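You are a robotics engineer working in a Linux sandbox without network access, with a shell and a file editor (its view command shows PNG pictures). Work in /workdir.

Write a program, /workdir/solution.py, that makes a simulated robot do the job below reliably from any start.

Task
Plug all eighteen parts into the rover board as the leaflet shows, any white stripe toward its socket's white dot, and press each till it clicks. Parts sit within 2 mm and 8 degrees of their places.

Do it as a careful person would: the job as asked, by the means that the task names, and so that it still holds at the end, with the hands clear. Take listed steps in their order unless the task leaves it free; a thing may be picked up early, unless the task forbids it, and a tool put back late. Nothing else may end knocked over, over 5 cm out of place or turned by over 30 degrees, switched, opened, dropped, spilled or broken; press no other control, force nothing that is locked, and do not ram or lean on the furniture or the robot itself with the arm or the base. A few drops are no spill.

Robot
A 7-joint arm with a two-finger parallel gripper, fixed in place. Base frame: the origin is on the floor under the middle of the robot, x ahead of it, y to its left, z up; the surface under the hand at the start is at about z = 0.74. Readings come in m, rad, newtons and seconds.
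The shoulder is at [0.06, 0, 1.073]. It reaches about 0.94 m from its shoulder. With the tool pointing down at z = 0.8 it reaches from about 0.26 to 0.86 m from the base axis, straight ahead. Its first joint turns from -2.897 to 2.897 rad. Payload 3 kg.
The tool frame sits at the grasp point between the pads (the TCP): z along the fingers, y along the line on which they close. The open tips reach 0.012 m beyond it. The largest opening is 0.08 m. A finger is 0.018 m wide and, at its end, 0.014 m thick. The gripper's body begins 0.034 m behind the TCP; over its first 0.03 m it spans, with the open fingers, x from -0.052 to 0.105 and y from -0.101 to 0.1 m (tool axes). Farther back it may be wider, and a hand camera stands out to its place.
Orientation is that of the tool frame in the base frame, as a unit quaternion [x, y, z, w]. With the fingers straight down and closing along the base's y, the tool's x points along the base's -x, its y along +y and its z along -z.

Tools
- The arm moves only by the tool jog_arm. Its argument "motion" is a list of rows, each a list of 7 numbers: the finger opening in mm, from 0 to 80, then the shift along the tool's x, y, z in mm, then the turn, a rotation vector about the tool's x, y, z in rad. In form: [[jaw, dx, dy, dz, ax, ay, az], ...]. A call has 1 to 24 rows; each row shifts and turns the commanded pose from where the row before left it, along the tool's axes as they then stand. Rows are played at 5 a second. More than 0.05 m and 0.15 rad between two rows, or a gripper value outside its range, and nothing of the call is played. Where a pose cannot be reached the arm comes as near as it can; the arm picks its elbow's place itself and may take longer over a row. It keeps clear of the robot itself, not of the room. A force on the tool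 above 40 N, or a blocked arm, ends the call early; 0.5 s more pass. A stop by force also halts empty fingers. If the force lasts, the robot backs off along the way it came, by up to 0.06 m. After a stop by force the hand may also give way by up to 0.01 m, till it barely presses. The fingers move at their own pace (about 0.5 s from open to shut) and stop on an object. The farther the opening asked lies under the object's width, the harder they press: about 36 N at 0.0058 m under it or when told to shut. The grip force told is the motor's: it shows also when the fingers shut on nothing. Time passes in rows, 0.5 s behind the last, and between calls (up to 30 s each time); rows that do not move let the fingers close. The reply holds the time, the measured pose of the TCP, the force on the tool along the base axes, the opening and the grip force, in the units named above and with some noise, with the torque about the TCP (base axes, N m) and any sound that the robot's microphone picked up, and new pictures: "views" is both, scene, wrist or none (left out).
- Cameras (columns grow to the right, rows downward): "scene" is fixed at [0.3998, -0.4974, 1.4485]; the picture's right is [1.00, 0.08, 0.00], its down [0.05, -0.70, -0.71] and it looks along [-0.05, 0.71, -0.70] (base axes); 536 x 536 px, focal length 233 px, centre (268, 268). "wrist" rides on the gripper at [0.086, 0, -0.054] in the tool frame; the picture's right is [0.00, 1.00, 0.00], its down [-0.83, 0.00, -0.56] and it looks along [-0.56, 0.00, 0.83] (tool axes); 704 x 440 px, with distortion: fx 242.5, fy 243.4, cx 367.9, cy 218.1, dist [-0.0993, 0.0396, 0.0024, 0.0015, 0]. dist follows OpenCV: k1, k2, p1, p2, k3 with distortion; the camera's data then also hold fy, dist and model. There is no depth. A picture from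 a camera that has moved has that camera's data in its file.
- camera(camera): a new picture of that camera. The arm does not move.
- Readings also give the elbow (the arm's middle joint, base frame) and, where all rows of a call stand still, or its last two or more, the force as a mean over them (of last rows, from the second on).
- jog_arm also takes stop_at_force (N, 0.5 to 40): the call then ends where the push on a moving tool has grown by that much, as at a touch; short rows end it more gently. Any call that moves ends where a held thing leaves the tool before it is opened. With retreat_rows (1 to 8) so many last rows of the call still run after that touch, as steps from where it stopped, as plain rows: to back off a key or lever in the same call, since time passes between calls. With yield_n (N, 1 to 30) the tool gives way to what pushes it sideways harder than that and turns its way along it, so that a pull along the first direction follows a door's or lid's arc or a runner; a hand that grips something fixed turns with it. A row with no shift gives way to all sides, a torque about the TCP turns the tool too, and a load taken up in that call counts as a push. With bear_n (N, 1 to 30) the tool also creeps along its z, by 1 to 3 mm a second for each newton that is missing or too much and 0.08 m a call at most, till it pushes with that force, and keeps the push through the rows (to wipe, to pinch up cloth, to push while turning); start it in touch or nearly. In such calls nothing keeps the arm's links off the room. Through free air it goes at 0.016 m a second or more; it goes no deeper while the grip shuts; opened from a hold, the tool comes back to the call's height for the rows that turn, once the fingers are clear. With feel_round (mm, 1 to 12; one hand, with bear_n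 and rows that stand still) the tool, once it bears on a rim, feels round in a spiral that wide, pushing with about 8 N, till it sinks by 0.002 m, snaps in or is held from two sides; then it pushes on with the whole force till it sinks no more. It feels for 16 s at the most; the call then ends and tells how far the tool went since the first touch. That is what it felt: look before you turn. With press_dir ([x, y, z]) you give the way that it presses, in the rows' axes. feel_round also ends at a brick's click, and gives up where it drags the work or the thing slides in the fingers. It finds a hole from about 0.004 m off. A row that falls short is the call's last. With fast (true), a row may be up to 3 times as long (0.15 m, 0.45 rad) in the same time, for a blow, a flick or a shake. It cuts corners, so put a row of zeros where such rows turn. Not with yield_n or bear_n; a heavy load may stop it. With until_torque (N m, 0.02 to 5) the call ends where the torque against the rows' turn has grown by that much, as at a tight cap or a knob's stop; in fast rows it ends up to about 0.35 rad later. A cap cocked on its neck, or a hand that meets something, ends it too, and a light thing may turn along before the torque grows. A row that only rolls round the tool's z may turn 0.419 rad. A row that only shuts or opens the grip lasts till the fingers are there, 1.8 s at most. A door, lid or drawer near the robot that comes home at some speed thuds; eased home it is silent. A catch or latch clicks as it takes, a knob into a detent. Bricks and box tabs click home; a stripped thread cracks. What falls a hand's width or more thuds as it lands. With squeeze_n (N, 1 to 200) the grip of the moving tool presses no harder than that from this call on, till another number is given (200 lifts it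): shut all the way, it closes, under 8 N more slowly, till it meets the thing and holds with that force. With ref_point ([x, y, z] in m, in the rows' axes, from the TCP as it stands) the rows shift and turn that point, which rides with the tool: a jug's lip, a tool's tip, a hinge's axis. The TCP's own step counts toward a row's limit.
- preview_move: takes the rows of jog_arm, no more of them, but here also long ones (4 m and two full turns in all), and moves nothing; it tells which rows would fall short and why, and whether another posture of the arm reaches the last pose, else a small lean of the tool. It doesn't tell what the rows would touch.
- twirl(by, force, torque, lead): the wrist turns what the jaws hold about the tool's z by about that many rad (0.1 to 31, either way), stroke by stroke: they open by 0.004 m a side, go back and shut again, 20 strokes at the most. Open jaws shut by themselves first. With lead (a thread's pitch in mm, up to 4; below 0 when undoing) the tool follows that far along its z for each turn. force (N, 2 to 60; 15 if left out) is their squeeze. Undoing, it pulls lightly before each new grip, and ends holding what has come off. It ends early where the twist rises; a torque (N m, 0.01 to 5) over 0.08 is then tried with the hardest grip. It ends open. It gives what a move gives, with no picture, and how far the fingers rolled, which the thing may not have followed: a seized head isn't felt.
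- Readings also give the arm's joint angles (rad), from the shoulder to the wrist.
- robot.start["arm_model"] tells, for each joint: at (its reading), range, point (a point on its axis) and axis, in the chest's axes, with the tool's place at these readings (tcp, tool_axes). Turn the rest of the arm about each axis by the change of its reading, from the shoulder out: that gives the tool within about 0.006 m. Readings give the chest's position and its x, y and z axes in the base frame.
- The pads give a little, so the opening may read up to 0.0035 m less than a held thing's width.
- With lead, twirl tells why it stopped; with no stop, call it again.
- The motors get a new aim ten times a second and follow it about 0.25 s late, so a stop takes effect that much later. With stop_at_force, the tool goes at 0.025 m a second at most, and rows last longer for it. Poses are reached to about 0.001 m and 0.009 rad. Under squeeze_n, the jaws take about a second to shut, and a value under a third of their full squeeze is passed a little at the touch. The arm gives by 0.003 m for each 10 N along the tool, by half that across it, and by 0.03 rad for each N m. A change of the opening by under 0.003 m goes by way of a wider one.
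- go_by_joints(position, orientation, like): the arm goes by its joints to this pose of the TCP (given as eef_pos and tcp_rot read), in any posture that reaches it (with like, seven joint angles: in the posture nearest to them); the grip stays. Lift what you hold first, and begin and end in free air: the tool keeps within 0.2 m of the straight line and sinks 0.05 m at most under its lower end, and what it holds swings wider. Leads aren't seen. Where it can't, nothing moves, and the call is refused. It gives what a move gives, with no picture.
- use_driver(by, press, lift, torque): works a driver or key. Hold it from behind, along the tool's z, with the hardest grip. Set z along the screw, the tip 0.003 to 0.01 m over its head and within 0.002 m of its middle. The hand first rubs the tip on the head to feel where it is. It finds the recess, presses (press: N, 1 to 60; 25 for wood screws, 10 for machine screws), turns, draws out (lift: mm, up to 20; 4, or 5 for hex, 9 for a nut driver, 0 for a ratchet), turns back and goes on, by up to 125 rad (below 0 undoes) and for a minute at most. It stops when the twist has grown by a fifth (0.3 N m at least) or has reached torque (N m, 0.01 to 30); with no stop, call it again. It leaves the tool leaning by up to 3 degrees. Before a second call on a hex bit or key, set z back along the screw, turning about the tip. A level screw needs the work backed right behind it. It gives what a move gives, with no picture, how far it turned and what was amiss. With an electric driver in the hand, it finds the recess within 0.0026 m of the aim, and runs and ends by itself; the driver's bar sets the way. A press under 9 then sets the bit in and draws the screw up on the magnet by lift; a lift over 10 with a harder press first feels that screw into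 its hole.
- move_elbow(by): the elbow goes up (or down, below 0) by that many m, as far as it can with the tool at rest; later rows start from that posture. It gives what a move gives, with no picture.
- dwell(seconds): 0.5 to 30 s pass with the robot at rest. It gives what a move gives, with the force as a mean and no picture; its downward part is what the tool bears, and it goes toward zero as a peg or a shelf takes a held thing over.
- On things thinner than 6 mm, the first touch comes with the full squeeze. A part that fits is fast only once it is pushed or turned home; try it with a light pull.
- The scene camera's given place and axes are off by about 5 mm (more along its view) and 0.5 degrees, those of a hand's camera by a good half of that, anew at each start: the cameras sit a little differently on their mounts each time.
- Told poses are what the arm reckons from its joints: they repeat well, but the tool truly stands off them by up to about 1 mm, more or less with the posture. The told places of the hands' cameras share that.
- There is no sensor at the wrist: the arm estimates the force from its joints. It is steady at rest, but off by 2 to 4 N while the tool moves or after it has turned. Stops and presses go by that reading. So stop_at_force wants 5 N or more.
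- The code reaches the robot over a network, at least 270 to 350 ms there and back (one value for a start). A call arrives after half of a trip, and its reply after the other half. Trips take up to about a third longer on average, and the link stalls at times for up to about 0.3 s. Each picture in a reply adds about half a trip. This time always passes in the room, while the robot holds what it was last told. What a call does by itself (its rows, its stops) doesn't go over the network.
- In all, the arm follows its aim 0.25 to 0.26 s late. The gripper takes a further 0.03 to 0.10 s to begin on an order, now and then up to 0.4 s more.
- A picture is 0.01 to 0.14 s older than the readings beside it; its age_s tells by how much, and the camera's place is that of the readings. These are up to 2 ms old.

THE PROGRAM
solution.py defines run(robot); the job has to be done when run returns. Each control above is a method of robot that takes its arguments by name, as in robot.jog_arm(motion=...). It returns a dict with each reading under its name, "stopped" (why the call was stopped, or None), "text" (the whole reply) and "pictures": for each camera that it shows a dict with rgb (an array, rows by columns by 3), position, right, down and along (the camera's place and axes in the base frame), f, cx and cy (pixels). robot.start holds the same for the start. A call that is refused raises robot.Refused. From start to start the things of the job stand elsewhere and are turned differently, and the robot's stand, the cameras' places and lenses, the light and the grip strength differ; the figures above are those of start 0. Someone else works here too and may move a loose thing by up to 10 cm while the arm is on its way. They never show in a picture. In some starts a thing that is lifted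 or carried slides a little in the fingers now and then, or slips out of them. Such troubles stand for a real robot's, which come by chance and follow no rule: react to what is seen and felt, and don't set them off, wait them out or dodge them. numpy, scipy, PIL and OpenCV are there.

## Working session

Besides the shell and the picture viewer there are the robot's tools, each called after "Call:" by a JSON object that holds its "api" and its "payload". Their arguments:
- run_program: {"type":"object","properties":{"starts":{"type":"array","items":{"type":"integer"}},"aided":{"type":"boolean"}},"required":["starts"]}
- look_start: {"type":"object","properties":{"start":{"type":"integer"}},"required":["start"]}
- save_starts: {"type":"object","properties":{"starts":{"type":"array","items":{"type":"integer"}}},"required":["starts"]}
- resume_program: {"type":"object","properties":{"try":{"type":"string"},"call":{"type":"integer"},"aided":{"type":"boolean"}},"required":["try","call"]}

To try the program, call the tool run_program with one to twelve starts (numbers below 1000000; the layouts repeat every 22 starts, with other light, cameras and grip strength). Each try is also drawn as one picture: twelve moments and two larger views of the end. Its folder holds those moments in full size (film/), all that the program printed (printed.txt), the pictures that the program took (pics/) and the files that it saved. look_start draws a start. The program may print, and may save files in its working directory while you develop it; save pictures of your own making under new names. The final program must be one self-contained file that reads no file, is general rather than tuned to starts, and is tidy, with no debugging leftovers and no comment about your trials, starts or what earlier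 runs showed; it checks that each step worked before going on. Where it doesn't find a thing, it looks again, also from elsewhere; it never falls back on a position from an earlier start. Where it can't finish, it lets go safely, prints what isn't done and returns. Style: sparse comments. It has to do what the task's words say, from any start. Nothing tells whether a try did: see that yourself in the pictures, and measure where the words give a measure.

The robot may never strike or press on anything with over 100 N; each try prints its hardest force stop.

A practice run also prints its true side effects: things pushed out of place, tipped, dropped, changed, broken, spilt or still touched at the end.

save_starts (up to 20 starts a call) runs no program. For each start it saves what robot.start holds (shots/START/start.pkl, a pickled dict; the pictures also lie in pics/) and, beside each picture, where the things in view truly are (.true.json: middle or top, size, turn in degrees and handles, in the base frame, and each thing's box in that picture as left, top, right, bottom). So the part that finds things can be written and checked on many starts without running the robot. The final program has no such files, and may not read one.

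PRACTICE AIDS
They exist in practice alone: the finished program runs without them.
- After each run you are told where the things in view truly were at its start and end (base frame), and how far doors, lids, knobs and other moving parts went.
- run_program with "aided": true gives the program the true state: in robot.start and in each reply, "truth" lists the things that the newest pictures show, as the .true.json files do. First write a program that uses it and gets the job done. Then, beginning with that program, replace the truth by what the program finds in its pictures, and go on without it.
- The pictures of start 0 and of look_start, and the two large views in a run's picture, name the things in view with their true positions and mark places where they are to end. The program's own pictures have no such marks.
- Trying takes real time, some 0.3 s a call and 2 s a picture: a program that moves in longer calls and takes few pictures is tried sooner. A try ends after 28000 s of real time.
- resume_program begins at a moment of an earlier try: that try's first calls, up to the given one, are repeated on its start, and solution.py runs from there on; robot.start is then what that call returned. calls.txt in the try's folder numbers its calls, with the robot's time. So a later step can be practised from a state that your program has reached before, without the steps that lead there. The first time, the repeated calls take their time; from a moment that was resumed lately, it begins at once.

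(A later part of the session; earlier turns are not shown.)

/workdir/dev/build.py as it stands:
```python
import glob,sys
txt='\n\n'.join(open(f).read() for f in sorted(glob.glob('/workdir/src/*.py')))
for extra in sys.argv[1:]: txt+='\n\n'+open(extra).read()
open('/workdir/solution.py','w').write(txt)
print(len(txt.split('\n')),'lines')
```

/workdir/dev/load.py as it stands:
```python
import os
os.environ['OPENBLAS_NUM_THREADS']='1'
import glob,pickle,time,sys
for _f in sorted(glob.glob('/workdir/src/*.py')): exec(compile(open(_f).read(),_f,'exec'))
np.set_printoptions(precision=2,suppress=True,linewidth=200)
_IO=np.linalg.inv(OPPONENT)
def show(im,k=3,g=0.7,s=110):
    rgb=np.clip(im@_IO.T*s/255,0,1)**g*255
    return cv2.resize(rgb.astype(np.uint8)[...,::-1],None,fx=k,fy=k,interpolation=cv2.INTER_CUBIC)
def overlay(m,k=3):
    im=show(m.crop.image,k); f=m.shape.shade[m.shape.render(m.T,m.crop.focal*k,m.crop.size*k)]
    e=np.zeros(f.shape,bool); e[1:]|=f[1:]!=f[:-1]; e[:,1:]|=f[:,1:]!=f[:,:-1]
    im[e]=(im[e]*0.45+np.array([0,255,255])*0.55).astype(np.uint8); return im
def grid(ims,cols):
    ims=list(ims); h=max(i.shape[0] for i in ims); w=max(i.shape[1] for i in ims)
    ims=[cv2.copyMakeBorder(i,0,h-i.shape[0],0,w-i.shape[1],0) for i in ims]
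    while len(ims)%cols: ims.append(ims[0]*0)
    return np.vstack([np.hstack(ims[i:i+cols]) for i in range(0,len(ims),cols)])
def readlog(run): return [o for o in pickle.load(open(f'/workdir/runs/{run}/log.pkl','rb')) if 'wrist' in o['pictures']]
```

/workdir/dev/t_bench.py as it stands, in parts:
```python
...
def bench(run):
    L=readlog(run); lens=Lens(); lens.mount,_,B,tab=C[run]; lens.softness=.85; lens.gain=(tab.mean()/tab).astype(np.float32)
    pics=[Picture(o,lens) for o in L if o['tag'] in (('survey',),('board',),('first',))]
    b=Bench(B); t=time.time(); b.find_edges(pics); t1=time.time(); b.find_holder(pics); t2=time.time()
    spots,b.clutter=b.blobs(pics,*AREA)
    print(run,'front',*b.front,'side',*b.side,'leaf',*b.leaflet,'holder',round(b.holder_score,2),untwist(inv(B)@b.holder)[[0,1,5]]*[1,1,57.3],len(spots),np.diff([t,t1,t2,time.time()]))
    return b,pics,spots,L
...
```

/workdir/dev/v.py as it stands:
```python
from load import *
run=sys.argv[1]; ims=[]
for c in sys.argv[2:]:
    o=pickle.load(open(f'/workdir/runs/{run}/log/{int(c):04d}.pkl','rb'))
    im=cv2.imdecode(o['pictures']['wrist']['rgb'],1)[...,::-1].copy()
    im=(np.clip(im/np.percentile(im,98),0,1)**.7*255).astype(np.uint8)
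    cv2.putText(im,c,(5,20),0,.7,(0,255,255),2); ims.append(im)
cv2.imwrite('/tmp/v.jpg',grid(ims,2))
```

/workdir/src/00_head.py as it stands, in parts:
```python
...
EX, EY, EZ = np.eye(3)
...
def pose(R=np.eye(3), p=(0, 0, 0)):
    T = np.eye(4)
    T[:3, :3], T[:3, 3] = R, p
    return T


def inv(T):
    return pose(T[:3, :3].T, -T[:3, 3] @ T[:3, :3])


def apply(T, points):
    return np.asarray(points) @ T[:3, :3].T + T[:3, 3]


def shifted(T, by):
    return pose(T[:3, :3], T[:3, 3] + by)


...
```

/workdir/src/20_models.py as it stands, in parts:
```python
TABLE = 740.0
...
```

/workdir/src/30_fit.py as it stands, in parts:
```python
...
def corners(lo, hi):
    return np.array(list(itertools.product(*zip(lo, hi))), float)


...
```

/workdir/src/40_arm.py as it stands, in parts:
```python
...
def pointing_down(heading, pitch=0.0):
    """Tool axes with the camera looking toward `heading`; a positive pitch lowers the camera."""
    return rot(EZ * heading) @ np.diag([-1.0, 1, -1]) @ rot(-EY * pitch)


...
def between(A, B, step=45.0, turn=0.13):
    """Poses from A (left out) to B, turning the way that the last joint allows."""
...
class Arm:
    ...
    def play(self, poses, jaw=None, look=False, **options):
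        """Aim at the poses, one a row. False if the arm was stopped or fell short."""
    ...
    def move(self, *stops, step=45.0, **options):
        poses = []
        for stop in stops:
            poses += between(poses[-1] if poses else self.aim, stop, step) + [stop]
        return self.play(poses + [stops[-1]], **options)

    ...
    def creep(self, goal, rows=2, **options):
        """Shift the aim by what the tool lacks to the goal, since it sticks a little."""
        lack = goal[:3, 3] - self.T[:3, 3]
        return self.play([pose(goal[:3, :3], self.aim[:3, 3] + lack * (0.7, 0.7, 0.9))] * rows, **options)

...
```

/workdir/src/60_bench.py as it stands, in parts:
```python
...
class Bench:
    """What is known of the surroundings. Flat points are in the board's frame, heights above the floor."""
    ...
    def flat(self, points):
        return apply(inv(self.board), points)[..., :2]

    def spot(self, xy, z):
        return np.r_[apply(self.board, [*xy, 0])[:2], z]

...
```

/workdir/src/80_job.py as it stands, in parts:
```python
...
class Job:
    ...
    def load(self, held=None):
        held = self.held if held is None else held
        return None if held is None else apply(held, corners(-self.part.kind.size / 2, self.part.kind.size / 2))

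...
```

View /tmp/v.jpg

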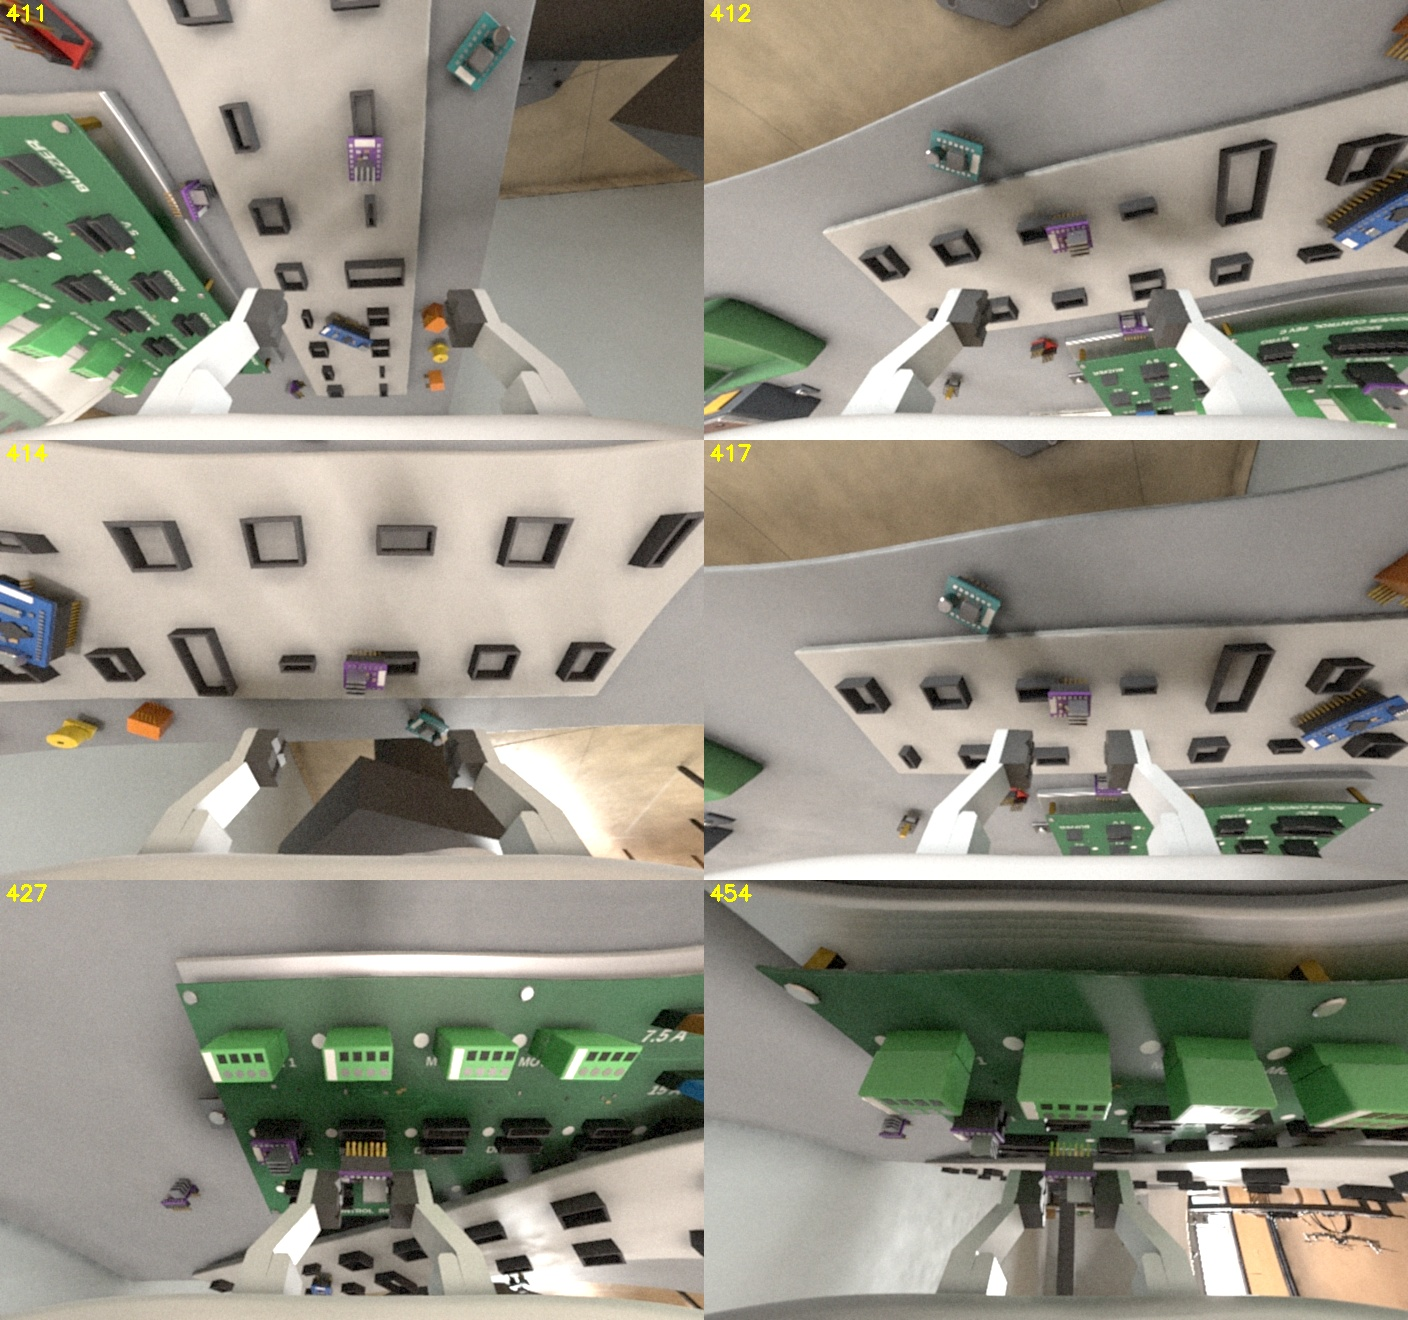

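```bash
cd /workdir/dev; ls ../runs/012_start16/log | sed -n 75,100p | tr '\n' ' '; python3 v.py 012_start16 174 175 177 179 260 265; cut -c1-200 ../runs/012_start16/printed.txt | grep -v "press\|MOTOR 4\|stopped in row\|terminal plug\|axx slant.*lv0" | sed -n 42,120p
```

```text
0284.pkl 0289.pkl 0290.pkl 0291.pkl 0293.pkl 0298.pkl 0299.pkl 0301.pkl 0304.pkl 0308.pkl 0309.pkl 0311.pkl 0314.pkl 0318.pkl 0319.pkl 0321.pkl 0323.pkl 0327.pkl 0328.pkl 0330.pkl 0333.pkl 0337.pkl 0338.pkl 0339.pkl 0342.pkl 0347.pkl [436 1083s r845]  inspect [-259. -125.   18.] motor driver [-258. -125.   18.] tilt 2 fit 0.57 truth d[ 0.4 -2.  -0.3] tilt 0 12
[437 1083s r846]  plan PLUG c0.0 axy slant 0 pick 2 goal 0 lv1 hold 0.58 -> [-63.  -0.  35.] tilt 0 
[446 1102s r858]  picked w 15.1/16.0
[447 1106s r862]  hold fit 0.24 [-0.  -0.3 -1.7  2.7 -0.4  0.2] w 15.1 truth d[-0.6 -0.9 -2.1] tilt 2
[471 1144s r894]  seated DRIVE 2 True 1 0.64 0.38 [ 1.4  0.1  0.1 -3.3 -2.1  0.3] truth d[-0.3 -1.3 -2. ] tilt 4
[471 1144s r894] ==== DRIVE 3
[475 1158s r906]  inspect [-311. -179.   12.] motor driver [-311. -180.   10.] tilt 4 fit 0.60 truth d[ 0.8 -0.8  0.9] tilt 0 11
[476 1158s r907]  plan PLUG c0.4 axx slant 0 pick 4 goal 0 lv1 hold 0.59 -> [-21.   0.  35.] tilt 0 
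[485 1179s r918]  picked w 19.7/20.6
[486 1183s r923]  hold fit 0.41 [ 0.  -0.3 -0.6  1.8  0.1  0.6] w 19.7 truth d[-1.  -1.5  0.5] tilt 2
[508 1216s r948]  seated DRIVE 3 True 1 0.61 0.40 [-0.3 -0.3 -0.1 -0.4  1.   0.7] truth d[-0.2 -1.8  0. ] tilt 1
[508 1216s r948] ==== DRIVE 4
[512 1233s r962]  inspect [ 253. -262.   10.] motor driver [ 254. -262.   12.] tilt 2 fit 0.63 truth d[ 0.3 -1.1 -0.5] tilt 0 10
[513 1233s r964]  plan PLUG c0.0 axy slant 0 pick 2 goal 0 lv1 hold 0.58 -> [21. -0. 35.] tilt 0 
[522 1256s r977]  picked w 15.1/16.0
[523 1260s r982]  hold fit 0.30 [ 0.1 -0.3  0.5 -1.7  1.7 -0. ] w 15.1 truth d[ 1.1 -1.1  1.2] tilt 1
[544 1292s r1009]  seated DRIVE 4 False 1 0.66 0.42 [ 1.8 -0.2  1.2  1.3 -0.1 -0.2] truth d[ 0.6 -1.5  0. ] tilt 1
[548 1307s r1021] ==== K1
[551 1320s r1036]  inspect [186.  13.  10.] relay [186.  13.  11.] tilt 1 fit 1.08 truth d[-0.5 -1.6  0.1] tilt 0 9
[552 1320s r1038]  plan PLUG c0.0 axy slant 0 pick 1 goal 0 lv1 hold 0.79 -> [65. -0. 34.] tilt 0 
[561 1346s r1051]  picked w 14.9/15.5
[562 1349s r1055]  hold fit 0.45 [ 0.  -0.1 -0.7  0.5  1.8  0.1] w 14.9 truth d[-1.3 -0.5 -0.4] tilt 1
[586 1386s r1086]  seated K1 True 1 1.11 0.99 [ 0.8  0.2  1.  -0.2  2.9  0.4] truth d[-0.7 -1.1  0.5] tilt 1
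[586 1386s r1086] ==== K2
[590 1402s r1100]  inspect [ -65. -248.   10.] relay [ -65. -248.   11.] tilt 3 fit 1.07 truth d[ 0.4 -1.3  0.2] tilt 0 8
[591 1402s r1102]  plan PLUG c0.0 axy slant 0 pick 3 goal 0 lv1 hold 0.79 -> [105.   0.  34.] tilt 0 
[601 1427s r1114]  picked w 15.1/15.5
[602 1431s r1119]  hold fit 0.44 [ 0.1 -0.5  0.3 -0.8  3.3 -0.1] w 15.1 truth d[ 0.5 -1.3  1.2] tilt 3
[622 1462s r1144]  seated K2 True 1 1.09 0.93 [ 1.4  0.   0.6 -0.1  3.   0.2] truth d[ 0.6 -1.1  0.5] tilt 1
[622 1462s r1144] ==== BUZZER
[629 1494s r1168]  inspect [-253. -220.   15.] buzzer [-252. -220.   16.] tilt 4 fit 0.98 truth d[ 0.1 -2.1  0.5] tilt 0 7
[630 1494s r1169]  plan PLUG c0.0 axy slant 0 pick 4 goal 0 lv1 hold 0.75 -> [105. -50.  32.] tilt 0 
[640 1515s r1181]  picked w 14.6/15.5
[641 1519s r1186]  hold fit 0.43 [ 0.  -0.3 -0.4 -0.8  5.8  0.7] w 14.6 truth d[ 0.  -0.8  0.9] tilt 5
[661 1552s r1214]  hold fit 0.44 [ 0.   0.2 -0.5  0.6 -3.1 -0. ] w 14.6 truth d[-0.9 -1.2 -0.2] tilt 1
[686 1590s r1244]  seated BUZZER True 1 1.04 1.09 [ 0.2 -0.5  0.1 -5.5 -0.7 -0.2] truth d[-0.2 -1.3 -0.5] tilt 1
[686 1590s r1244] ==== MCU
[690 1607s r1257]  inspect [-179. -204.   16.] controller [-178. -203.   16.] tilt 2 fit 0.71 truth d[-0.3 -1.   0.3] tilt 0 6
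[691 1607s r1258]  plan PLUG c0.4 axx slant 0 pick 2 goal 0 lv1 hold 0.97 -> [-91. -50.  32.] tilt 0 
[699 1625s r1269]  picked w 44.9/45.2
[701 1633s r1278]  hold fit 0.56 [0.2 0.9 0.6 0.3 0.8 0.2] w 44.9 truth d[-0.5 -0.7  1.2] tilt 1
[722 1666s r1304]  seated MCU True 1 0.57 0.47 [-0.4  0.1  1.4 -4.2 -1.7  2.7] truth d[ 0.7 -1.7  0.7] tilt 1
[722 1666s r1304] ==== GYRO
[725 1678s r1316]  inspect [-264.  -44.    8.] gyro [-264.  -44.    8.] tilt 2 fit 0.84 truth d[ 0.9 -1.9 -0.2] tilt 0 5
[726 1678s r1318]  plan PLUG c0.0 axy slant 0 pick 2 goal 0 lv1 hold 0.58 -> [-32. -50.  32.] tilt 0 
[736 1703s r1330]  picked w 15.8/16.6
[737 1708s r1336]  hold fit 0.37 [-0.  -0.4 -0.5 -0.8  0.7  0.3] w 15.8 truth d[-1.2 -0.8  0.3] tilt 1
[764 1749s r1371]  seated GYRO True 1 0.88 0.60 [ 1.4 -0.5  0.4 -0.  -0.4 -0. ] truth d[-0.3 -1.5 -0.7] tilt 1
[764 1749s r1371] ==== RADIO
[768 1764s r1384]  inspect [ 124. -282.   11.] radio [ 124. -283.   12.] tilt 1 fit 0.61 truth d[ 0.  -0.6 -0.1] tilt 0 4
[769 1764s r1385]  plan PLUG c0.0 axy slant 0 pick 1 goal 0 lv1 hold 0.57 -> [ 17. -50.  35.] tilt 0 
[779 1789s r1398]  picked w 15.8/16.3
[781 1797s r1406]  hold fit 0.31 [-0.  -0.4  0.1 -0.3 -0.3  1.4] w 15.8 truth d[-0.5 -1.3  0.6] tilt 1
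[802 1829s r1431]  seated RADIO True 1 0.71 0.27 [-0.4 -0.5 -1.  -0.   0.3  1.2] truth d[ 0.1 -1.8 -0.4] tilt 1
[802 1829s r1431] ==== 5 V
[806 1846s r1443]  inspect [  66. -281.    9.] regulator [  66. -281.   11.] tilt 2 fit 0.69 truth d[ 0.1 -0.7  0.4] tilt 0 3
[807 1846s r1444]  plan PLUG c0.4 axx slant 0 pick 2 goal 0 lv1 hold 1.00 -> [ 65. -50.  34.] tilt 0 
[816 1864s r1454]  picked w 21.6/22.5
[818 1872s r1462]  hold fit 0.37 [-0.   0.2 -0.9 -0.9 -3.3  1.4] w 21.6 truth d[-0.   0.  -0.7] tilt 2
[841 1907s r1489]  seated 5 V True 1 0.53 0.43 [ 0.4 -0.1 -0.   1.5  0.3  0.9] truth d[-0.2 -1.  -0. ] tilt 1
[847 1930s r1507]  seated 7.5 A True 3 0.74 0.71 [ 0.4  1.  -0.8  1.7 -1.1 -0.2] truth d[-0.2 -0.9  0.1] tilt 1
[847 1930s r1508]  seated 10 A True 3 0.79 0.81 [ 0.9  0.7 -1.  -1.7 -0.5 -1.2] 
[847 1930s r1509]  seated DRIVE 2 True 3 0.67 0.53 [-0.2  0.  -1.9 -3.  -1.1 -0.1] truth d[-0.3 -1.3 -2. ] tilt 3
[850 1947s r1534]  inspect [ 15. -70.  17.] NOTHING 1
[978 2332s r1822]  seated 7.5 A True 3 0.88 0.88 [ 0.6  0.7 -0.9  0.4  0.2 -0.1] truth d[-0.2 -0.9  0.1] tilt 1
[978 2332s r1823]  seated 10 A True 3 0.88 0.86 [ 1.1  0.6 -0.7 -2.2  0.1 -0.2] 
[978 2332s r1824]  seated DRIVE 2 False 3 0.75 0.49 [-0.1 -0.1 -2.1 -3.7 -1.2  0.6] truth d[-0.3 -1.3 -2. ] tilt 3
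[981 2344s r1834]  seated DRIVE 2 True 3 0.65 0.37 [ 0.3  0.  -1.3 -0.1 -3.7 -1.1] truth d[-0.3 -1.3 -2. ] tilt 3
[981 2344s r1835]  seated MCU False 3 0.64 0.57 [-0.4 -0.9 -0.1 -7.3  0.1  0.5] truth d[ 0.7 -1.7  0.7] tilt 1
[984 2357s r1845]  seated GYRO True 3 0.82 0.69 [-0.1 -0.3 -1.7  0.3  0.9  0.1] truth d[-0.3 -1.5 -0.7] tilt 1
[1112 2735s r2128]  seated DRIVE 1 True 3 0.66 0.41 [-0.3 -0.2 -1.3  0.   0.6  0.5] truth d[83.8 -1.8  0. ] tilt 1
[1112 2735s r2129]  seated GYRO True 3 0.74 0.59 [-0.1 -0.1 -1.2  1.3  0.6  0.3] truth d[-0.3 -1.5 -0.7] tilt 1Traceback (most recent call last):
  File "/workdir/dev/v.py", line 4, in <module>
    o=pickle.load(open(f'/workdir/runs/{run}/log/{int(c):04d}.pkl','rb'))
                  ~~~~^^^^^^^^^^^^^^^^^^^^^^^^^^^^^^^^^^^^^^^^^^^^^^^^^^
FileNotFoundError: [Errno 2] No such file or directory: '/workdir/runs/012_start16/log/0179.pkl'
```

View /tmp/v.jpg

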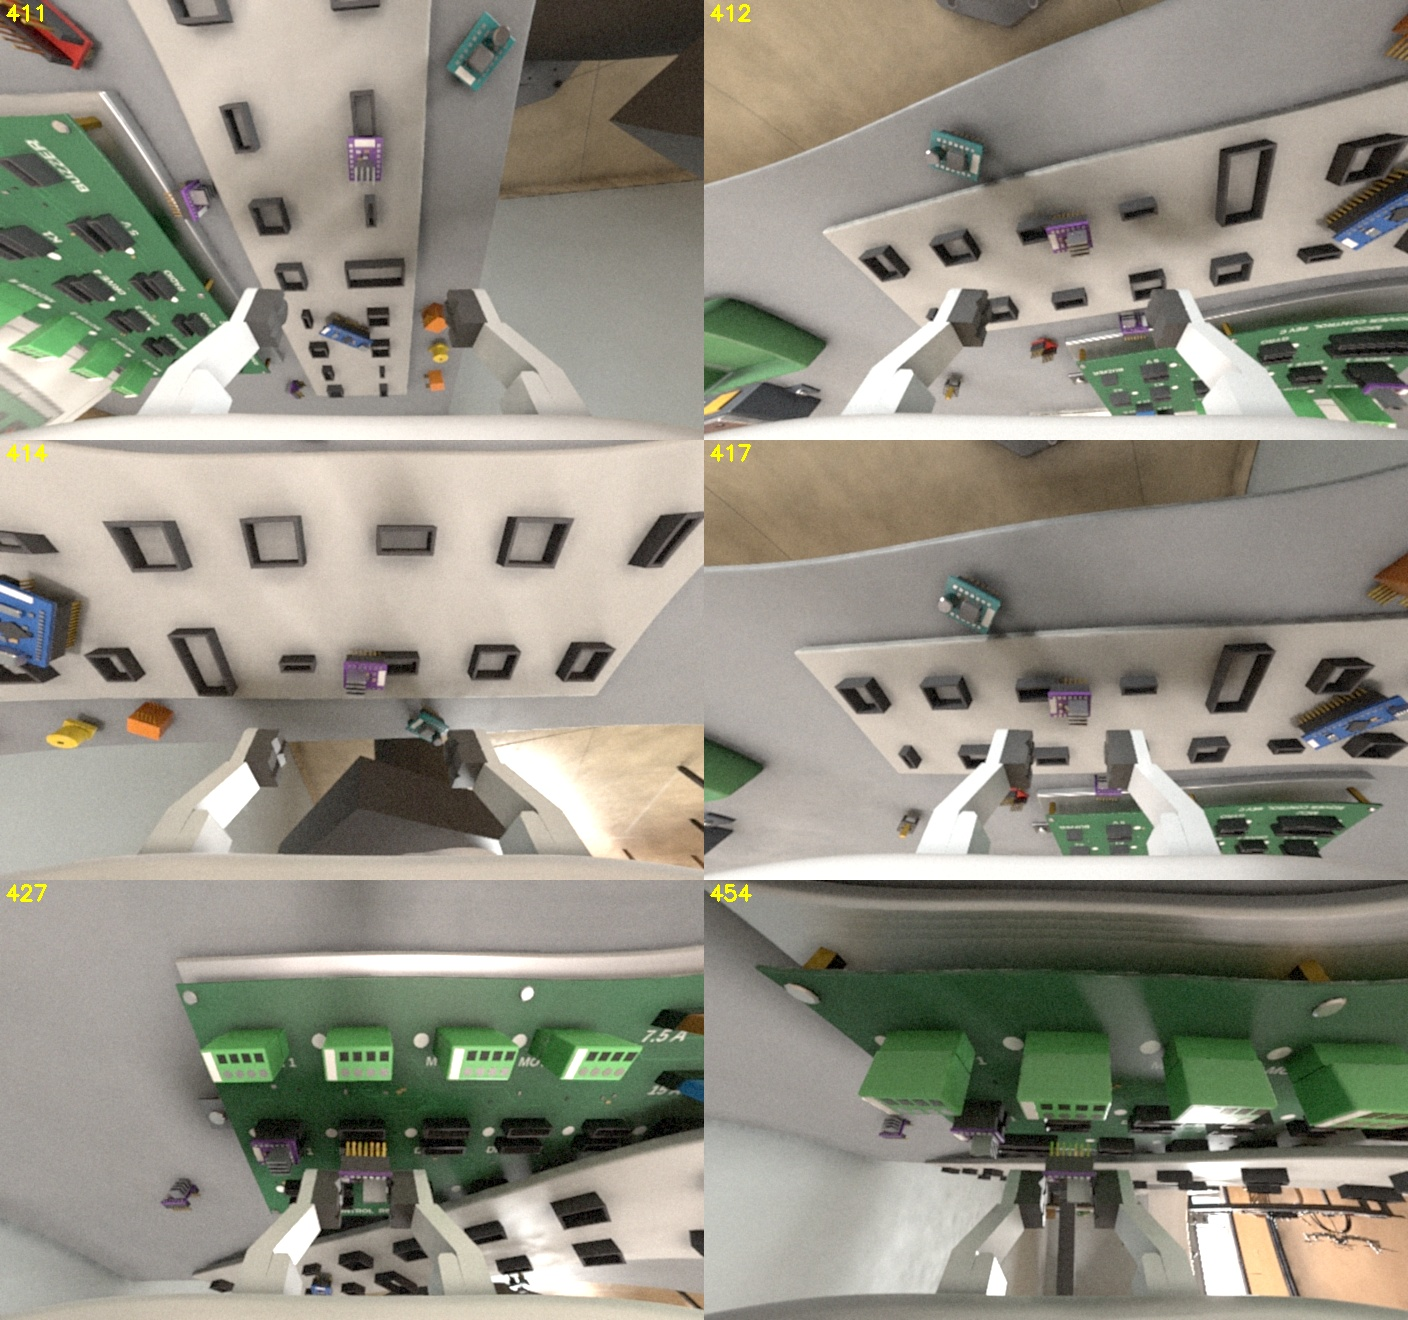

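```bash
cd /workdir/dev; cat > v.py <<'E'
from load import *
run=sys.argv[1]; ims=[]
have=sorted(int(f[-8:-4]) for f in glob.glob(f'/workdir/runs/{run}/log/0*.pkl')+glob.glob(f'/workdir/runs/{run}/log/1*.pkl'))
for c in sys.argv[2:]:
    c=min(have,key=lambda h:abs(h-int(c)-.1))
    o=pickle.load(open(f'/workdir/runs/{run}/log/{c:04d}.pkl','rb'))
    im=cv2.imdecode(o['pictures']['wrist']['rgb'],1)[...,::-1].copy()
    im=(np.clip(im/np.percentile(im,98),0,1)**.7*255).astype(np.uint8)
    cv2.putText(im,str(c),(5,20),0,.7,(0,255,255),2); ims.append(im)
cv2.imwrite('/tmp/v.jpg',grid(ims,2))
E
python3 v.py 012_start16 174 175 177 180; grep -a -A3 "^\[178 " ../runs/012_start16/printed.txt | cut -c1-330;  grep -a "^\[26[78] \|^\[276 \|^\[325 " ../runs/012_start16/printed.txt | cut -c160-330; grep -a -B2 "seated DRIVE 2 True 1" ../runs/012_start16/printed.txt | cut -c1-300
```

```text
[178 414s r314]  plan PLUG c1.5 axx slant 5 pick 3 goal 5 lv0 hold 0.67 -> [-63.  51.  34.] tilt 0 
[182 427s r319]    ! stopped in row 2: the force on the tool changed by as much as was asked; the commanded pose now lies on the row's line, as far along as the tool got [] [  46.2 -102.3   33.1] [-1.4 -0.3  2.6]
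MOTOR 2: something is in the way
[187 445s r333]  inspect [  -6. -270.   10.] terminal plug [  -6. -270.   11.] tilt 1 fit 0.91 truth d[ 0.2 -1.3 -0.7] tilt 0 14
e tool got [] [ 44.3 -99.1  34.9] [0.  0.1 2.1]
e tool got [] [ 44.4 -99.2  34.8] [-1.1 -0.7  1. ]
e tool got [] [  47.  -102.9   32. ] [-1.   0.2 -0.4]
e tool got [] [  44.6 -100.7   31.8] [-2.3 -2.5  2.4]
[447 1106s r862]  hold fit 0.24 [-0.  -0.3 -1.7  2.7 -0.4  0.2] w 15.1 truth d[-0.6 -0.9 -2.1] tilt 2
[469 1139s r890]  press True 7.6/0 7.2/1 6.6/2 6.2/3 5.6/5 5.0/6 4.7/7 3.8/8 2.6/7 1.5/8* 1.5/8 1.4/8 1.2/11 1.1/10 0.7/12 0.3/12 -0.0/14 -0.0/6 -0.0/2 xy [0.8 0.1]
[471 1144s r894]  seated DRIVE 2 True 1 0.64 0.38 [ 1.4  0.1  0.1 -3.3 -2.1  0.3] truth d[-0.3 -1.3 -2. ] tilt 4
```

View /tmp/v.jpg

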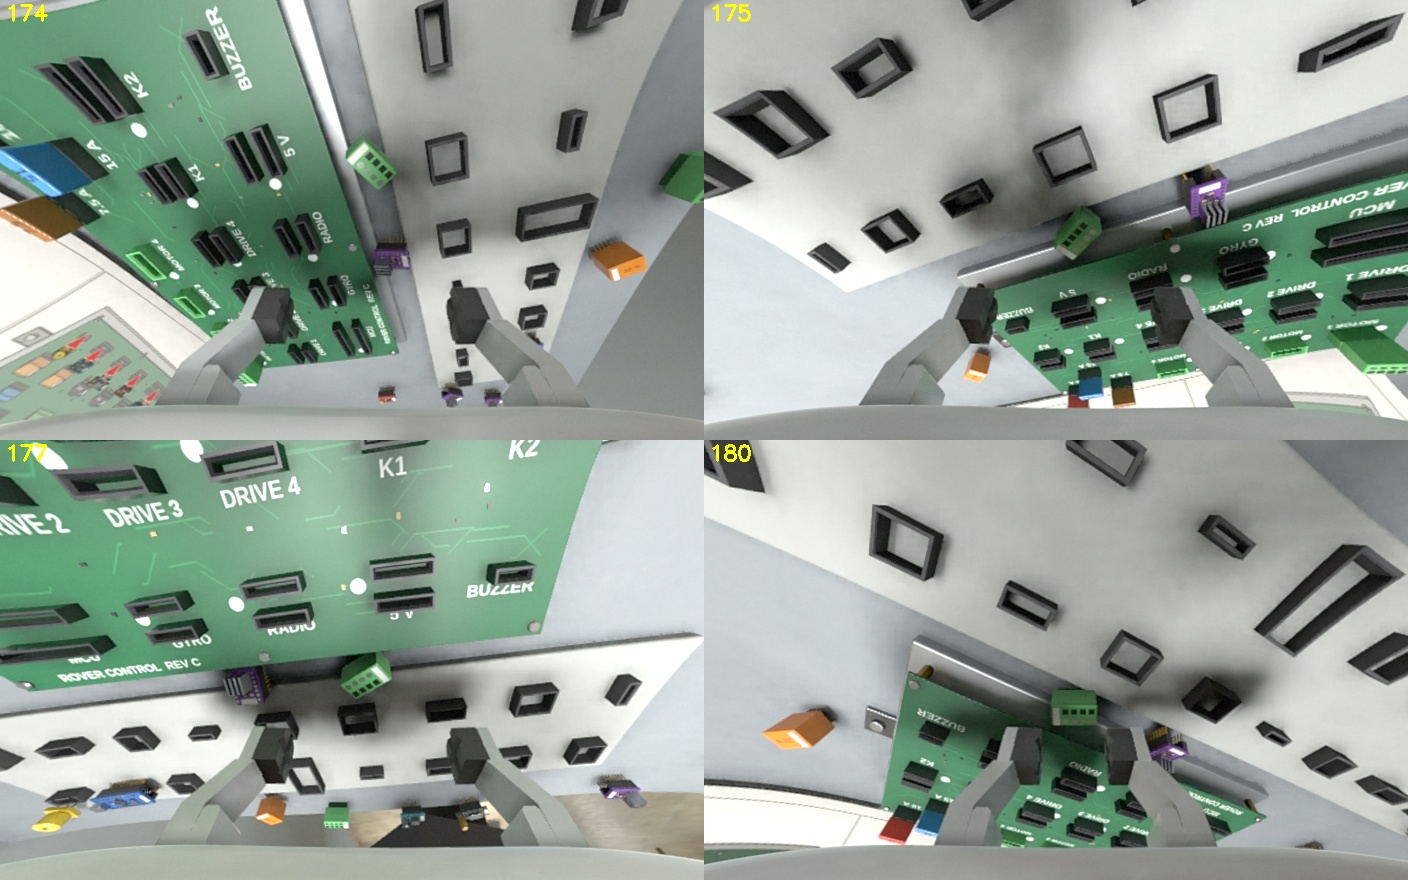

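```bash
cd /workdir/dev; python3 - <<'E'
from load import *
import json
s=pickle.load(open('/workdir/runs/012_start16/log/state_0173.pk','rb')); B=s['board']
for c in (180,266,275,284,293,304,323):
    try:o=pickle.load(open(f'/workdir/runs/012_start16/log/{c:04d}.pkl','rb'))
    except: continue
    T=pose(Rotation.from_quat(o['tcp_rot']).as_matrix(),np.array(o['eef_pos'])*1000); w=o['width']*1000
    P=apply(inv(B)@T,corners((-9,-w/2-14,12.2),(9,w/2+14,12.2)))
    print(c,round(w,1),apply(inv(B),T[:3,3]),P[np.argmax(P[:,1])], np.round(o['joint angles'],2))
print([ (t['name'],t['centre'],t.get('size')) for t in o['truth'] if 'board' in t['name'] or 'holder' in t['name']], B[:3,3])
print(o['truth'][0]); print(o['text'][:1500])
E
python3 - <<'E'
import pickle
s=pickle.load(open('/workdir/shots/0/start.pkl','rb')); import pprint; pprint.pprint(s['arm_model'],width=200,compact=True); print(s.keys())
E
```

```text
180 28.1 [  46.3  -102.35   28.89] [ 66.78 -80.93  17.11] [ 0.39  0.63  0.45  2.05 -0.53  0.61  0.14]
266 27.8 [ 44.16 -99.36  29.59] [ 66.12 -80.84  16.04] [ 0.42  0.74  0.49  1.82 -0.5   1.02  0.11]
284 28.3 [  46.19 -102.52   27.49] [ 66.68 -80.84  15.97] [-0.    0.85  0.87  2.   -1.    0.82 -2.74]
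293 27.6 [  45.74 -102.11   26.69] [ 65.82 -80.53  15.12] [ 0.46  0.61  0.37  2.06 -0.47  0.58  0.09]
304 27.6 [  46.75 -101.45   27.19] [ 66.95 -80.03  15.53] [ 0.01  0.83  0.85  2.   -0.96  0.8  -2.76]
323 27.6 [  43.94 -100.28   29.59] [ 65.88 -81.8   16.17] [ 0.58  0.7   0.32  1.82 -0.37  0.98  0.03]
[('module holder', [0.351, 0.451, 0.747], [0.49, 0.124, 0.015]), ('rover board leaflet', [0.721, 0.58, 0.873], [0.42, 0.193, 0.265])] [504.77 526.03 761.41]
{'name': 'controller module', 'centre': [0.237, 0.569, 0.756], 'size': [0.046, 0.019, 0.018], 'yaw': 127.0, 'tilt': 0, 'foot_top_z': [0.747, 0.765]}
time: 783.2
eef_pos: [0.4432, 0.4355, 0.791]
tcp_rot: [-0.51, 0.846, -0.094, -0.123]
ft_force: [0.9, 0.3, -0.2]
mean force: [1.13, 0.36, -0.32]
moment: [-0.02, -0.03, -0.06]
width: 0.0276
grasp_force: 0.0
joint angles: [0.576, 0.695, 0.321, 1.824, -0.368, 0.984, 0.03]
elbow: [0.2661, 0.165, 1.2661]
joints allow a turn about the tool's z of: [2.793, -4.014]
chest position: [-0.0001, 0.0002, 1.0729]
chest axes: [[1.0, 0.0, 0.0], [0.0, 1.0, 0.0], [0.0, 0.0, 1.0]]
{'at': [1.26693, -0.0192, 0.00873, 2.11342, -0.00052, 1.0472, 1.27514],
 'axis': [[0.0, 0.0, 1.0], [-0.9542, 0.2993, 0.0], [-0.0058, -0.0183, 0.9998], [-0.9567, 0.291, -0.0002], [0.2521, 0.8286, -0.4999], [-0.9568, 0.2907, -0.0006], [0.0006, 0.0, -1.0]],
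 'point': [[0.06, 0.0, 0.0], [0.06, 0.0, 0.0], [0.0582, -0.0058, 0.3159], [0.0822, 0.0731, 0.3175], [0.191, 0.4308, 0.197], [0.191, 0.4308, 0.197], [0.2166, 0.515, 0.09]],
 'range': [[-2.86234, 2.86234], [-1.72788, 1.72788], [-2.86234, 2.86234], [0.10472, 3.03687], [-2.86234, 2.86234], [-0.57596, 3.12414], [-3.64774, 2.07694]],
 'slides': [False, False, False, False, False, False, False],
 'tcp': [0.2167, 0.515, -0.01],
 'tool_axes': [[-1.0, -0.0006, -0.0006], [-0.0006, 1.0, 0.0], [0.0006, 0.0, -1.0]]}
dict_keys(['stopped', 'text', 'time', 'eef_pos', 'tcp_rot', 'ft_force', 'moment', 'width', 'grasp_force', 'joint angles', 'elbow', 'chest position', 'chest axes', 'pictures', 'arm_model'])
```

```bash
cd /workdir; cat > dev/x_edge.py <<'E'
import pickle
np.set_printoptions(precision=1,suppress=True,linewidth=200)
def run(robot):
    arm=Arm(robot); s=pickle.load(open('/workdir/runs/012_start16/log/state_0173.pk','rb')); B=s['board']; bench=Bench(B)
    h=np.arctan2(B[1,1],B[0,1])
    def probe(x,y,tag,turn=0):
        R=pointing_down(h+turn)
        arm.move(pose(arm.aim[:3,:3],arm.aim[:3,3]*(1,1,0)+(0,0,TABLE+70)),pose(R,bench.spot((x,y),TABLE+70)),pose(R,bench.spot((x,y),TABLE+42)),jaw=0)
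        arm.creep(pose(R,bench.spot((x,y),TABLE+40)),3)
        ok=arm.play(between(arm.aim,shifted(arm.aim,-29*EZ),2),stop_at_force=8)
        print(tag,ok,bench.flat(arm.T[:3,3]),'tip z %.1f'%(arm.T[2,3]-TABLE-12.2),arm.force,flush=True)
    for e in (-75,-78,-81,-84,-87,-90): probe(-75,e-9,'front %d'%e)
    for e in (125,129,133,137,141): probe(e+14,-45,'right %d'%e)
    for e in (150,160,165): probe(e+14,0,'tab %d'%e)
    for e in (-125,-129,-133,-137): probe(e-9,-45,'left(x) %d'%e,np.pi/2)
E
python3 dev/build.py dev/x_edge.py; sed -n 180,181p runs/012_start16/calls.txt
```

```text
1680 lines
180 423.7 s jog_arm
181 426.1 s jog_arm
```

Call:
{"api": "resume_program", "payload": {"try": "012_start16", "call": 30}}

```text
start 16: the program ran to its end; ended at 206 s after 54 calls; force stops 0; side effects: none; picture: runs/013_start16/film.png
truly, at the start (base frame, m): controller module middle [0.235, 0.568, 0.757], turned 127.0 degrees; radio module middle [0.331, 0.27, 0.752], turned 140.0 degrees; regulator module middle [0.301, 0.32, 0.751], turned 122.0 degrees; motor driver module middle [0.417, 0.171, 0.751], turned -57.0 degrees; motor driver module middle [0.411, 0.491, 0.756], turned 33.0 degrees; relay middle [0.613, 0.375, 0.751], turned -22.0 degrees; terminal plug middle [0.272, 0.387, 0.75], turned 115.0 degrees; terminal plug middle [0.445, 0.433, 0.752], turned 156.0 degrees; terminal plug middle [0.528, 0.334, 0.75], turned 108.0 degrees; terminal plug middle [0.485, 0.129, 0.75], turned -45.0 degrees; brown fuse middle [0.306, 0.512, 0.757], turned -62.0 degrees; red fuse middle [0.416, 0.302, 0.757], turned -80.0 degrees; blue fuse middle [0.369, 0.336, 0.757], turned -164.0 degrees; scrap tray middle [0.572, 0.075, 0.751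], turned -58.0 degrees; thumb nut middle [0.712, 0.059, 0.822], turned -58.0 degrees; red bridge middle [0.761, -0.018, 0.81], turned -58.0 degrees
truly, at the end (base frame, m): controller module middle [0.237, 0.569, 0.756], turned 127.0 degrees; gyro module middle [0.326, 0.724, 0.748], turned 33.0 degrees; radio module middle [0.331, 0.27, 0.752], turned 140.0 degrees; buzzer module middle [0.183, 0.621, 0.756], turned 18.0 degrees; motor driver module middle [0.26, 0.677, 0.758], turned -7.0 degrees; motor driver module middle [0.417, 0.171, 0.751], turned -57.0 degrees; relay middle [0.615, 0.377, 0.751], turned -22.0 degrees; terminal plug middle [0.485, 0.129, 0.75], turned -45.0 degrees; brown fuse middle [0.306, 0.512, 0.757], turned -62.0 degrees; module holder middle [0.351, 0.451, 0.747], turned -57.0 degrees; rover board leaflet middle [0.721, 0.58, 0.873], turned -52.0 degrees; storage box middle [0.607, 0.955, 0.79], turned -56.0 degrees
front -75 False [-75.2 -83.5] tip z 22.0 [0.1 0.4 0.2]
front -78 False [-74.6 -86.7] tip z 21.9 [0.6 0.  0.6]
front -81 False [-75.1 -90.4] tip z 21.7 [0.2 0.1 0.9]
front -84 False [-75.4 -93.3] tip z 8.3 [-1.2 -0.5  1. ]
front -87 False [-74.9 -95.5] tip z 8.5 [0.3 0.3 0.8]
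front -90 False [-74.3 -99. ] tip z 7.2 [-0.1 -0.7 -0.5]
right 125 False [139.7 -45.2] tip z 21.7 [-0.4  0.3  0.6]
right 129 False [142.7 -44.9] tip z 8.2 [-0.1 -0.9  1.9]
right 133 False [146.4 -45.4] tip z 8.2 [-0.1  0.2  0.5]
right 137 True [151.7 -44.5] tip z 0.3 [ 0.  -0.3  2.8]
right 141 True [154.9 -44.5] tip z 0.3 [-1.1 -0.2  1. ]
tab 150 False [164.1   0.5] tip z 22.0 [0.5 0.6 0.4]
tab 160 False [174.2   0.4] tip z 22.3 [0.2 0.6 0.4]
tab 165 False [179.2   1.2] tip z 22.2 [-0.4 -0.1  0.7]
left(x) -125 False [-134.2  -44.6] tip z 21.9 [-0.1 -0.6  1.1]
left(x) -129 False [-137.6  -44.9] tip z 22.0 [-0.6  0.3  1.2]
left(x) -133 False [-142.6  -44.8] tip z 8.1 [0.2 0.9 0.6]
left(x) -137 False [-145.3  -45. ] tip z 8.1 [0.6 0.5 0. ]
```

```bash
cd /workdir; cat > dev/x_edge.py <<'E'
import pickle
np.set_printoptions(precision=1,suppress=True,linewidth=200)
def run(robot):
    arm=Arm(robot); s=pickle.load(open('/workdir/runs/012_start16/log/state_0173.pk','rb')); B=s['board']; bench=Bench(B)
    h=np.arctan2(B[1,1],B[0,1])
    def probe(x,y,tag,turn=0,z=42,d=14):
        R=pointing_down(h+turn)
        arm.move(pose(arm.aim[:3,:3],arm.aim[:3,3]*(1,1,0)+(0,0,TABLE+z+12)),pose(R,bench.spot((x,y),TABLE+z+12)),pose(R,bench.spot((x,y),TABLE+z)),jaw=0)
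        arm.creep(pose(R,bench.spot((x,y),TABLE+z-2)),3); arm.creep(pose(R,bench.spot((x,y),TABLE+z-3)),3)
        ok=arm.play(between(arm.aim,shifted(arm.aim,-d*EZ),2),stop_at_force=8)
        print(tag,ok,bench.flat(arm.T[:3,3]),'tip z %.1f'%(arm.T[2,3]-TABLE-12.2),arm.force,'w %.1f'%arm.opening,flush=True)
    arm.move(pose(pointing_down(h),bench.spot((-75,-95),TABLE+80)))
    for e in (-75,-77,-79,-81,-83): probe(-75,e-14,'front(y) %d'%e,np.pi/2)
    for e in (127,129,131,133): probe(e+9,-45,'right(-x) %d'%e,np.pi/2)
    # MCU socket front edge at y=-60.7, top 29.6
    for e in (-60,-62,-64,-66,-68): probe(-91,e-9,'mcu(-x) %d'%e,0,50,14)
    for e in (-59,-61,-63): probe(-91,e-14,'mcu(y) %d'%e,np.pi/2,50,14)
    # MCU socket left edge at x=-112.1
    for e in (-112,-114,-116,-118): probe(e-9,-50,'mcu(+x) %d'%e,np.pi/2,50,14)
E
python3 dev/build.py dev/x_edge.py
```

```text
1684 lines
```

Call:
{"api": "resume_program", "payload": {"try": "012_start16", "call": 30}}

```text
start 16: the program ran to its end; ended at 244 s after 85 calls; force stops 0; side effects: none; picture: runs/014_start16/film.png
truly, at the start (base frame, m): controller module middle [0.235, 0.568, 0.757], turned 127.0 degrees; radio module middle [0.331, 0.27, 0.752], turned 140.0 degrees; regulator module middle [0.301, 0.32, 0.751], turned 122.0 degrees; motor driver module middle [0.417, 0.171, 0.751], turned -57.0 degrees; motor driver module middle [0.411, 0.491, 0.756], turned 33.0 degrees; relay middle [0.613, 0.375, 0.751], turned -22.0 degrees; terminal plug middle [0.272, 0.387, 0.75], turned 115.0 degrees; terminal plug middle [0.445, 0.433, 0.752], turned 156.0 degrees; terminal plug middle [0.528, 0.334, 0.75], turned 108.0 degrees; terminal plug middle [0.485, 0.129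, 0.75], turned -45.0 degrees; brown fuse middle [0.306, 0.512, 0.757], turned -62.0 degrees; red fuse middle [0.416, 0.302, 0.757], turned -80.0 degrees; blue fuse middle [0.369, 0.336, 0.757], turned -164.0 degrees; scrap tray middle [0.572, 0.075, 0.751], turned -58.0 degrees; thumb nut middle [0.712, 0.059, 0.822], turned -58.0 degrees; red bridge middle [0.761, -0.018, 0.81], turned -58.0 degrees
truly, at the end (base frame, m): controller module middle [0.235, 0.568, 0.757], turned 127.0 degrees; gyro module middle [0.326, 0.724, 0.748], turned 33.0 degrees; radio module middle [0.331, 0.27, 0.752], turned 140.0 degrees; buzzer module middle [0.183, 0.621, 0.756], turned 18.0 degrees; motor driver module middle [0.26, 0.677, 0.758], turned -7.0 degrees; motor driver module middle [0.417, 0.171, 0.751], turned -57.0 degrees; motor driver module middle [0.187, 0.693, 0.751], turned 25.0 degrees; motor driver module middle [0.411, 0.491, 0.756], turned 33.0 degrees; relay middle [0.613, 0.375, 0.751], turned -22.0 degrees; relay middle [0.259, 0.448, 0.751], turned -123.0 degrees; terminal plug middle [0.485, 0.129, 0.75], turned -45.0 degrees; brown fuse middle [0.306, 0.512, 0.757], turned -62.0 degrees; module holder middle [0.351, 0.451, 0.747], turned -57.0 degrees; rover board leaflet middle [0.721, 0.58, 0.873], turned -52.0 degrees; storage box middle [0.607, 0.955, 0.79], turned -56.0 degrees
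front(y) -75 False [-75.6 -89. ] tip z 22.0 [-0.8  0.   0.9] w 0.0
front(y) -77 False [-75.3 -90.3] tip z 21.9 [-0.9 -0.2  1.9] w 0.0
front(y) -79 False [-75.1 -93.6] tip z 22.0 [-0.7  0.   0.3] w 0.0
front(y) -81 False [-75.  -95.3] tip z 21.9 [0.1 0.2 1.3] w 0.0
front(y) -83 True [-75. -97.] tip z 13.4 [ 0.  -0.3  0.2] w 0.0
right(-x) 127 True [136.3 -45. ] tip z 13.1 [-0.1  0.9 -0.2] w 0.0
right(-x) 129 True [137.7 -44.6] tip z 13.3 [ 0.1  0.3 -0.1] w 0.0
right(-x) 131 True [140.  -45.3] tip z 13.0 [0.1 0.3 0. ] w 0.0
right(-x) 133 True [141.2 -44.5] tip z 13.1 [0.6 0.  0.2] w 0.0
mcu(-x) -60 False [-90.7 -69.3] tip z 29.6 [-0.3 -0.1  0.3] w 0.0
mcu(-x) -62 False [-91.  -70.7] tip z 29.8 [ 0.  -0.2  0.6] w 0.0
mcu(-x) -64 True [-91.2 -72.5] tip z 21.8 [-0.8 -1.   2.1] w 0.0
mcu(-x) -66 True [-90.5 -74.8] tip z 22.1 [ 0.3 -0.9  2.6] w 0.0
mcu(-x) -68 True [-90.8 -77.1] tip z 22.0 [-0.8  0.   3.3] w 0.0
mcu(y) -59 False [-91.3 -73.2] tip z 29.9 [-0.1 -1.1  0.2] w 0.0
mcu(y) -61 False [-90.  -75.1] tip z 29.9 [0.3 0.1 0.8] w 0.0
mcu(y) -63 True [-90.5 -76.6] tip z 22.0 [-0.7  0.6  1.9] w 0.0
mcu(+x) -112 False [-120.5  -50.3] tip z 29.9 [-0.4 -0.5  0.6] w 0.0
mcu(+x) -114 True [-122.8  -49.7] tip z 21.8 [-0.4 -1.6  2.3] w 0.0
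mcu(+x) -116 True [-125.1  -49.9] tip z 22.0 [-0.3 -0.6  3.5] w 0.0
mcu(+x) -118 True [-126.7  -49.7] tip z 21.9 [-0.3 -0.5  2.6] w 0.0
```

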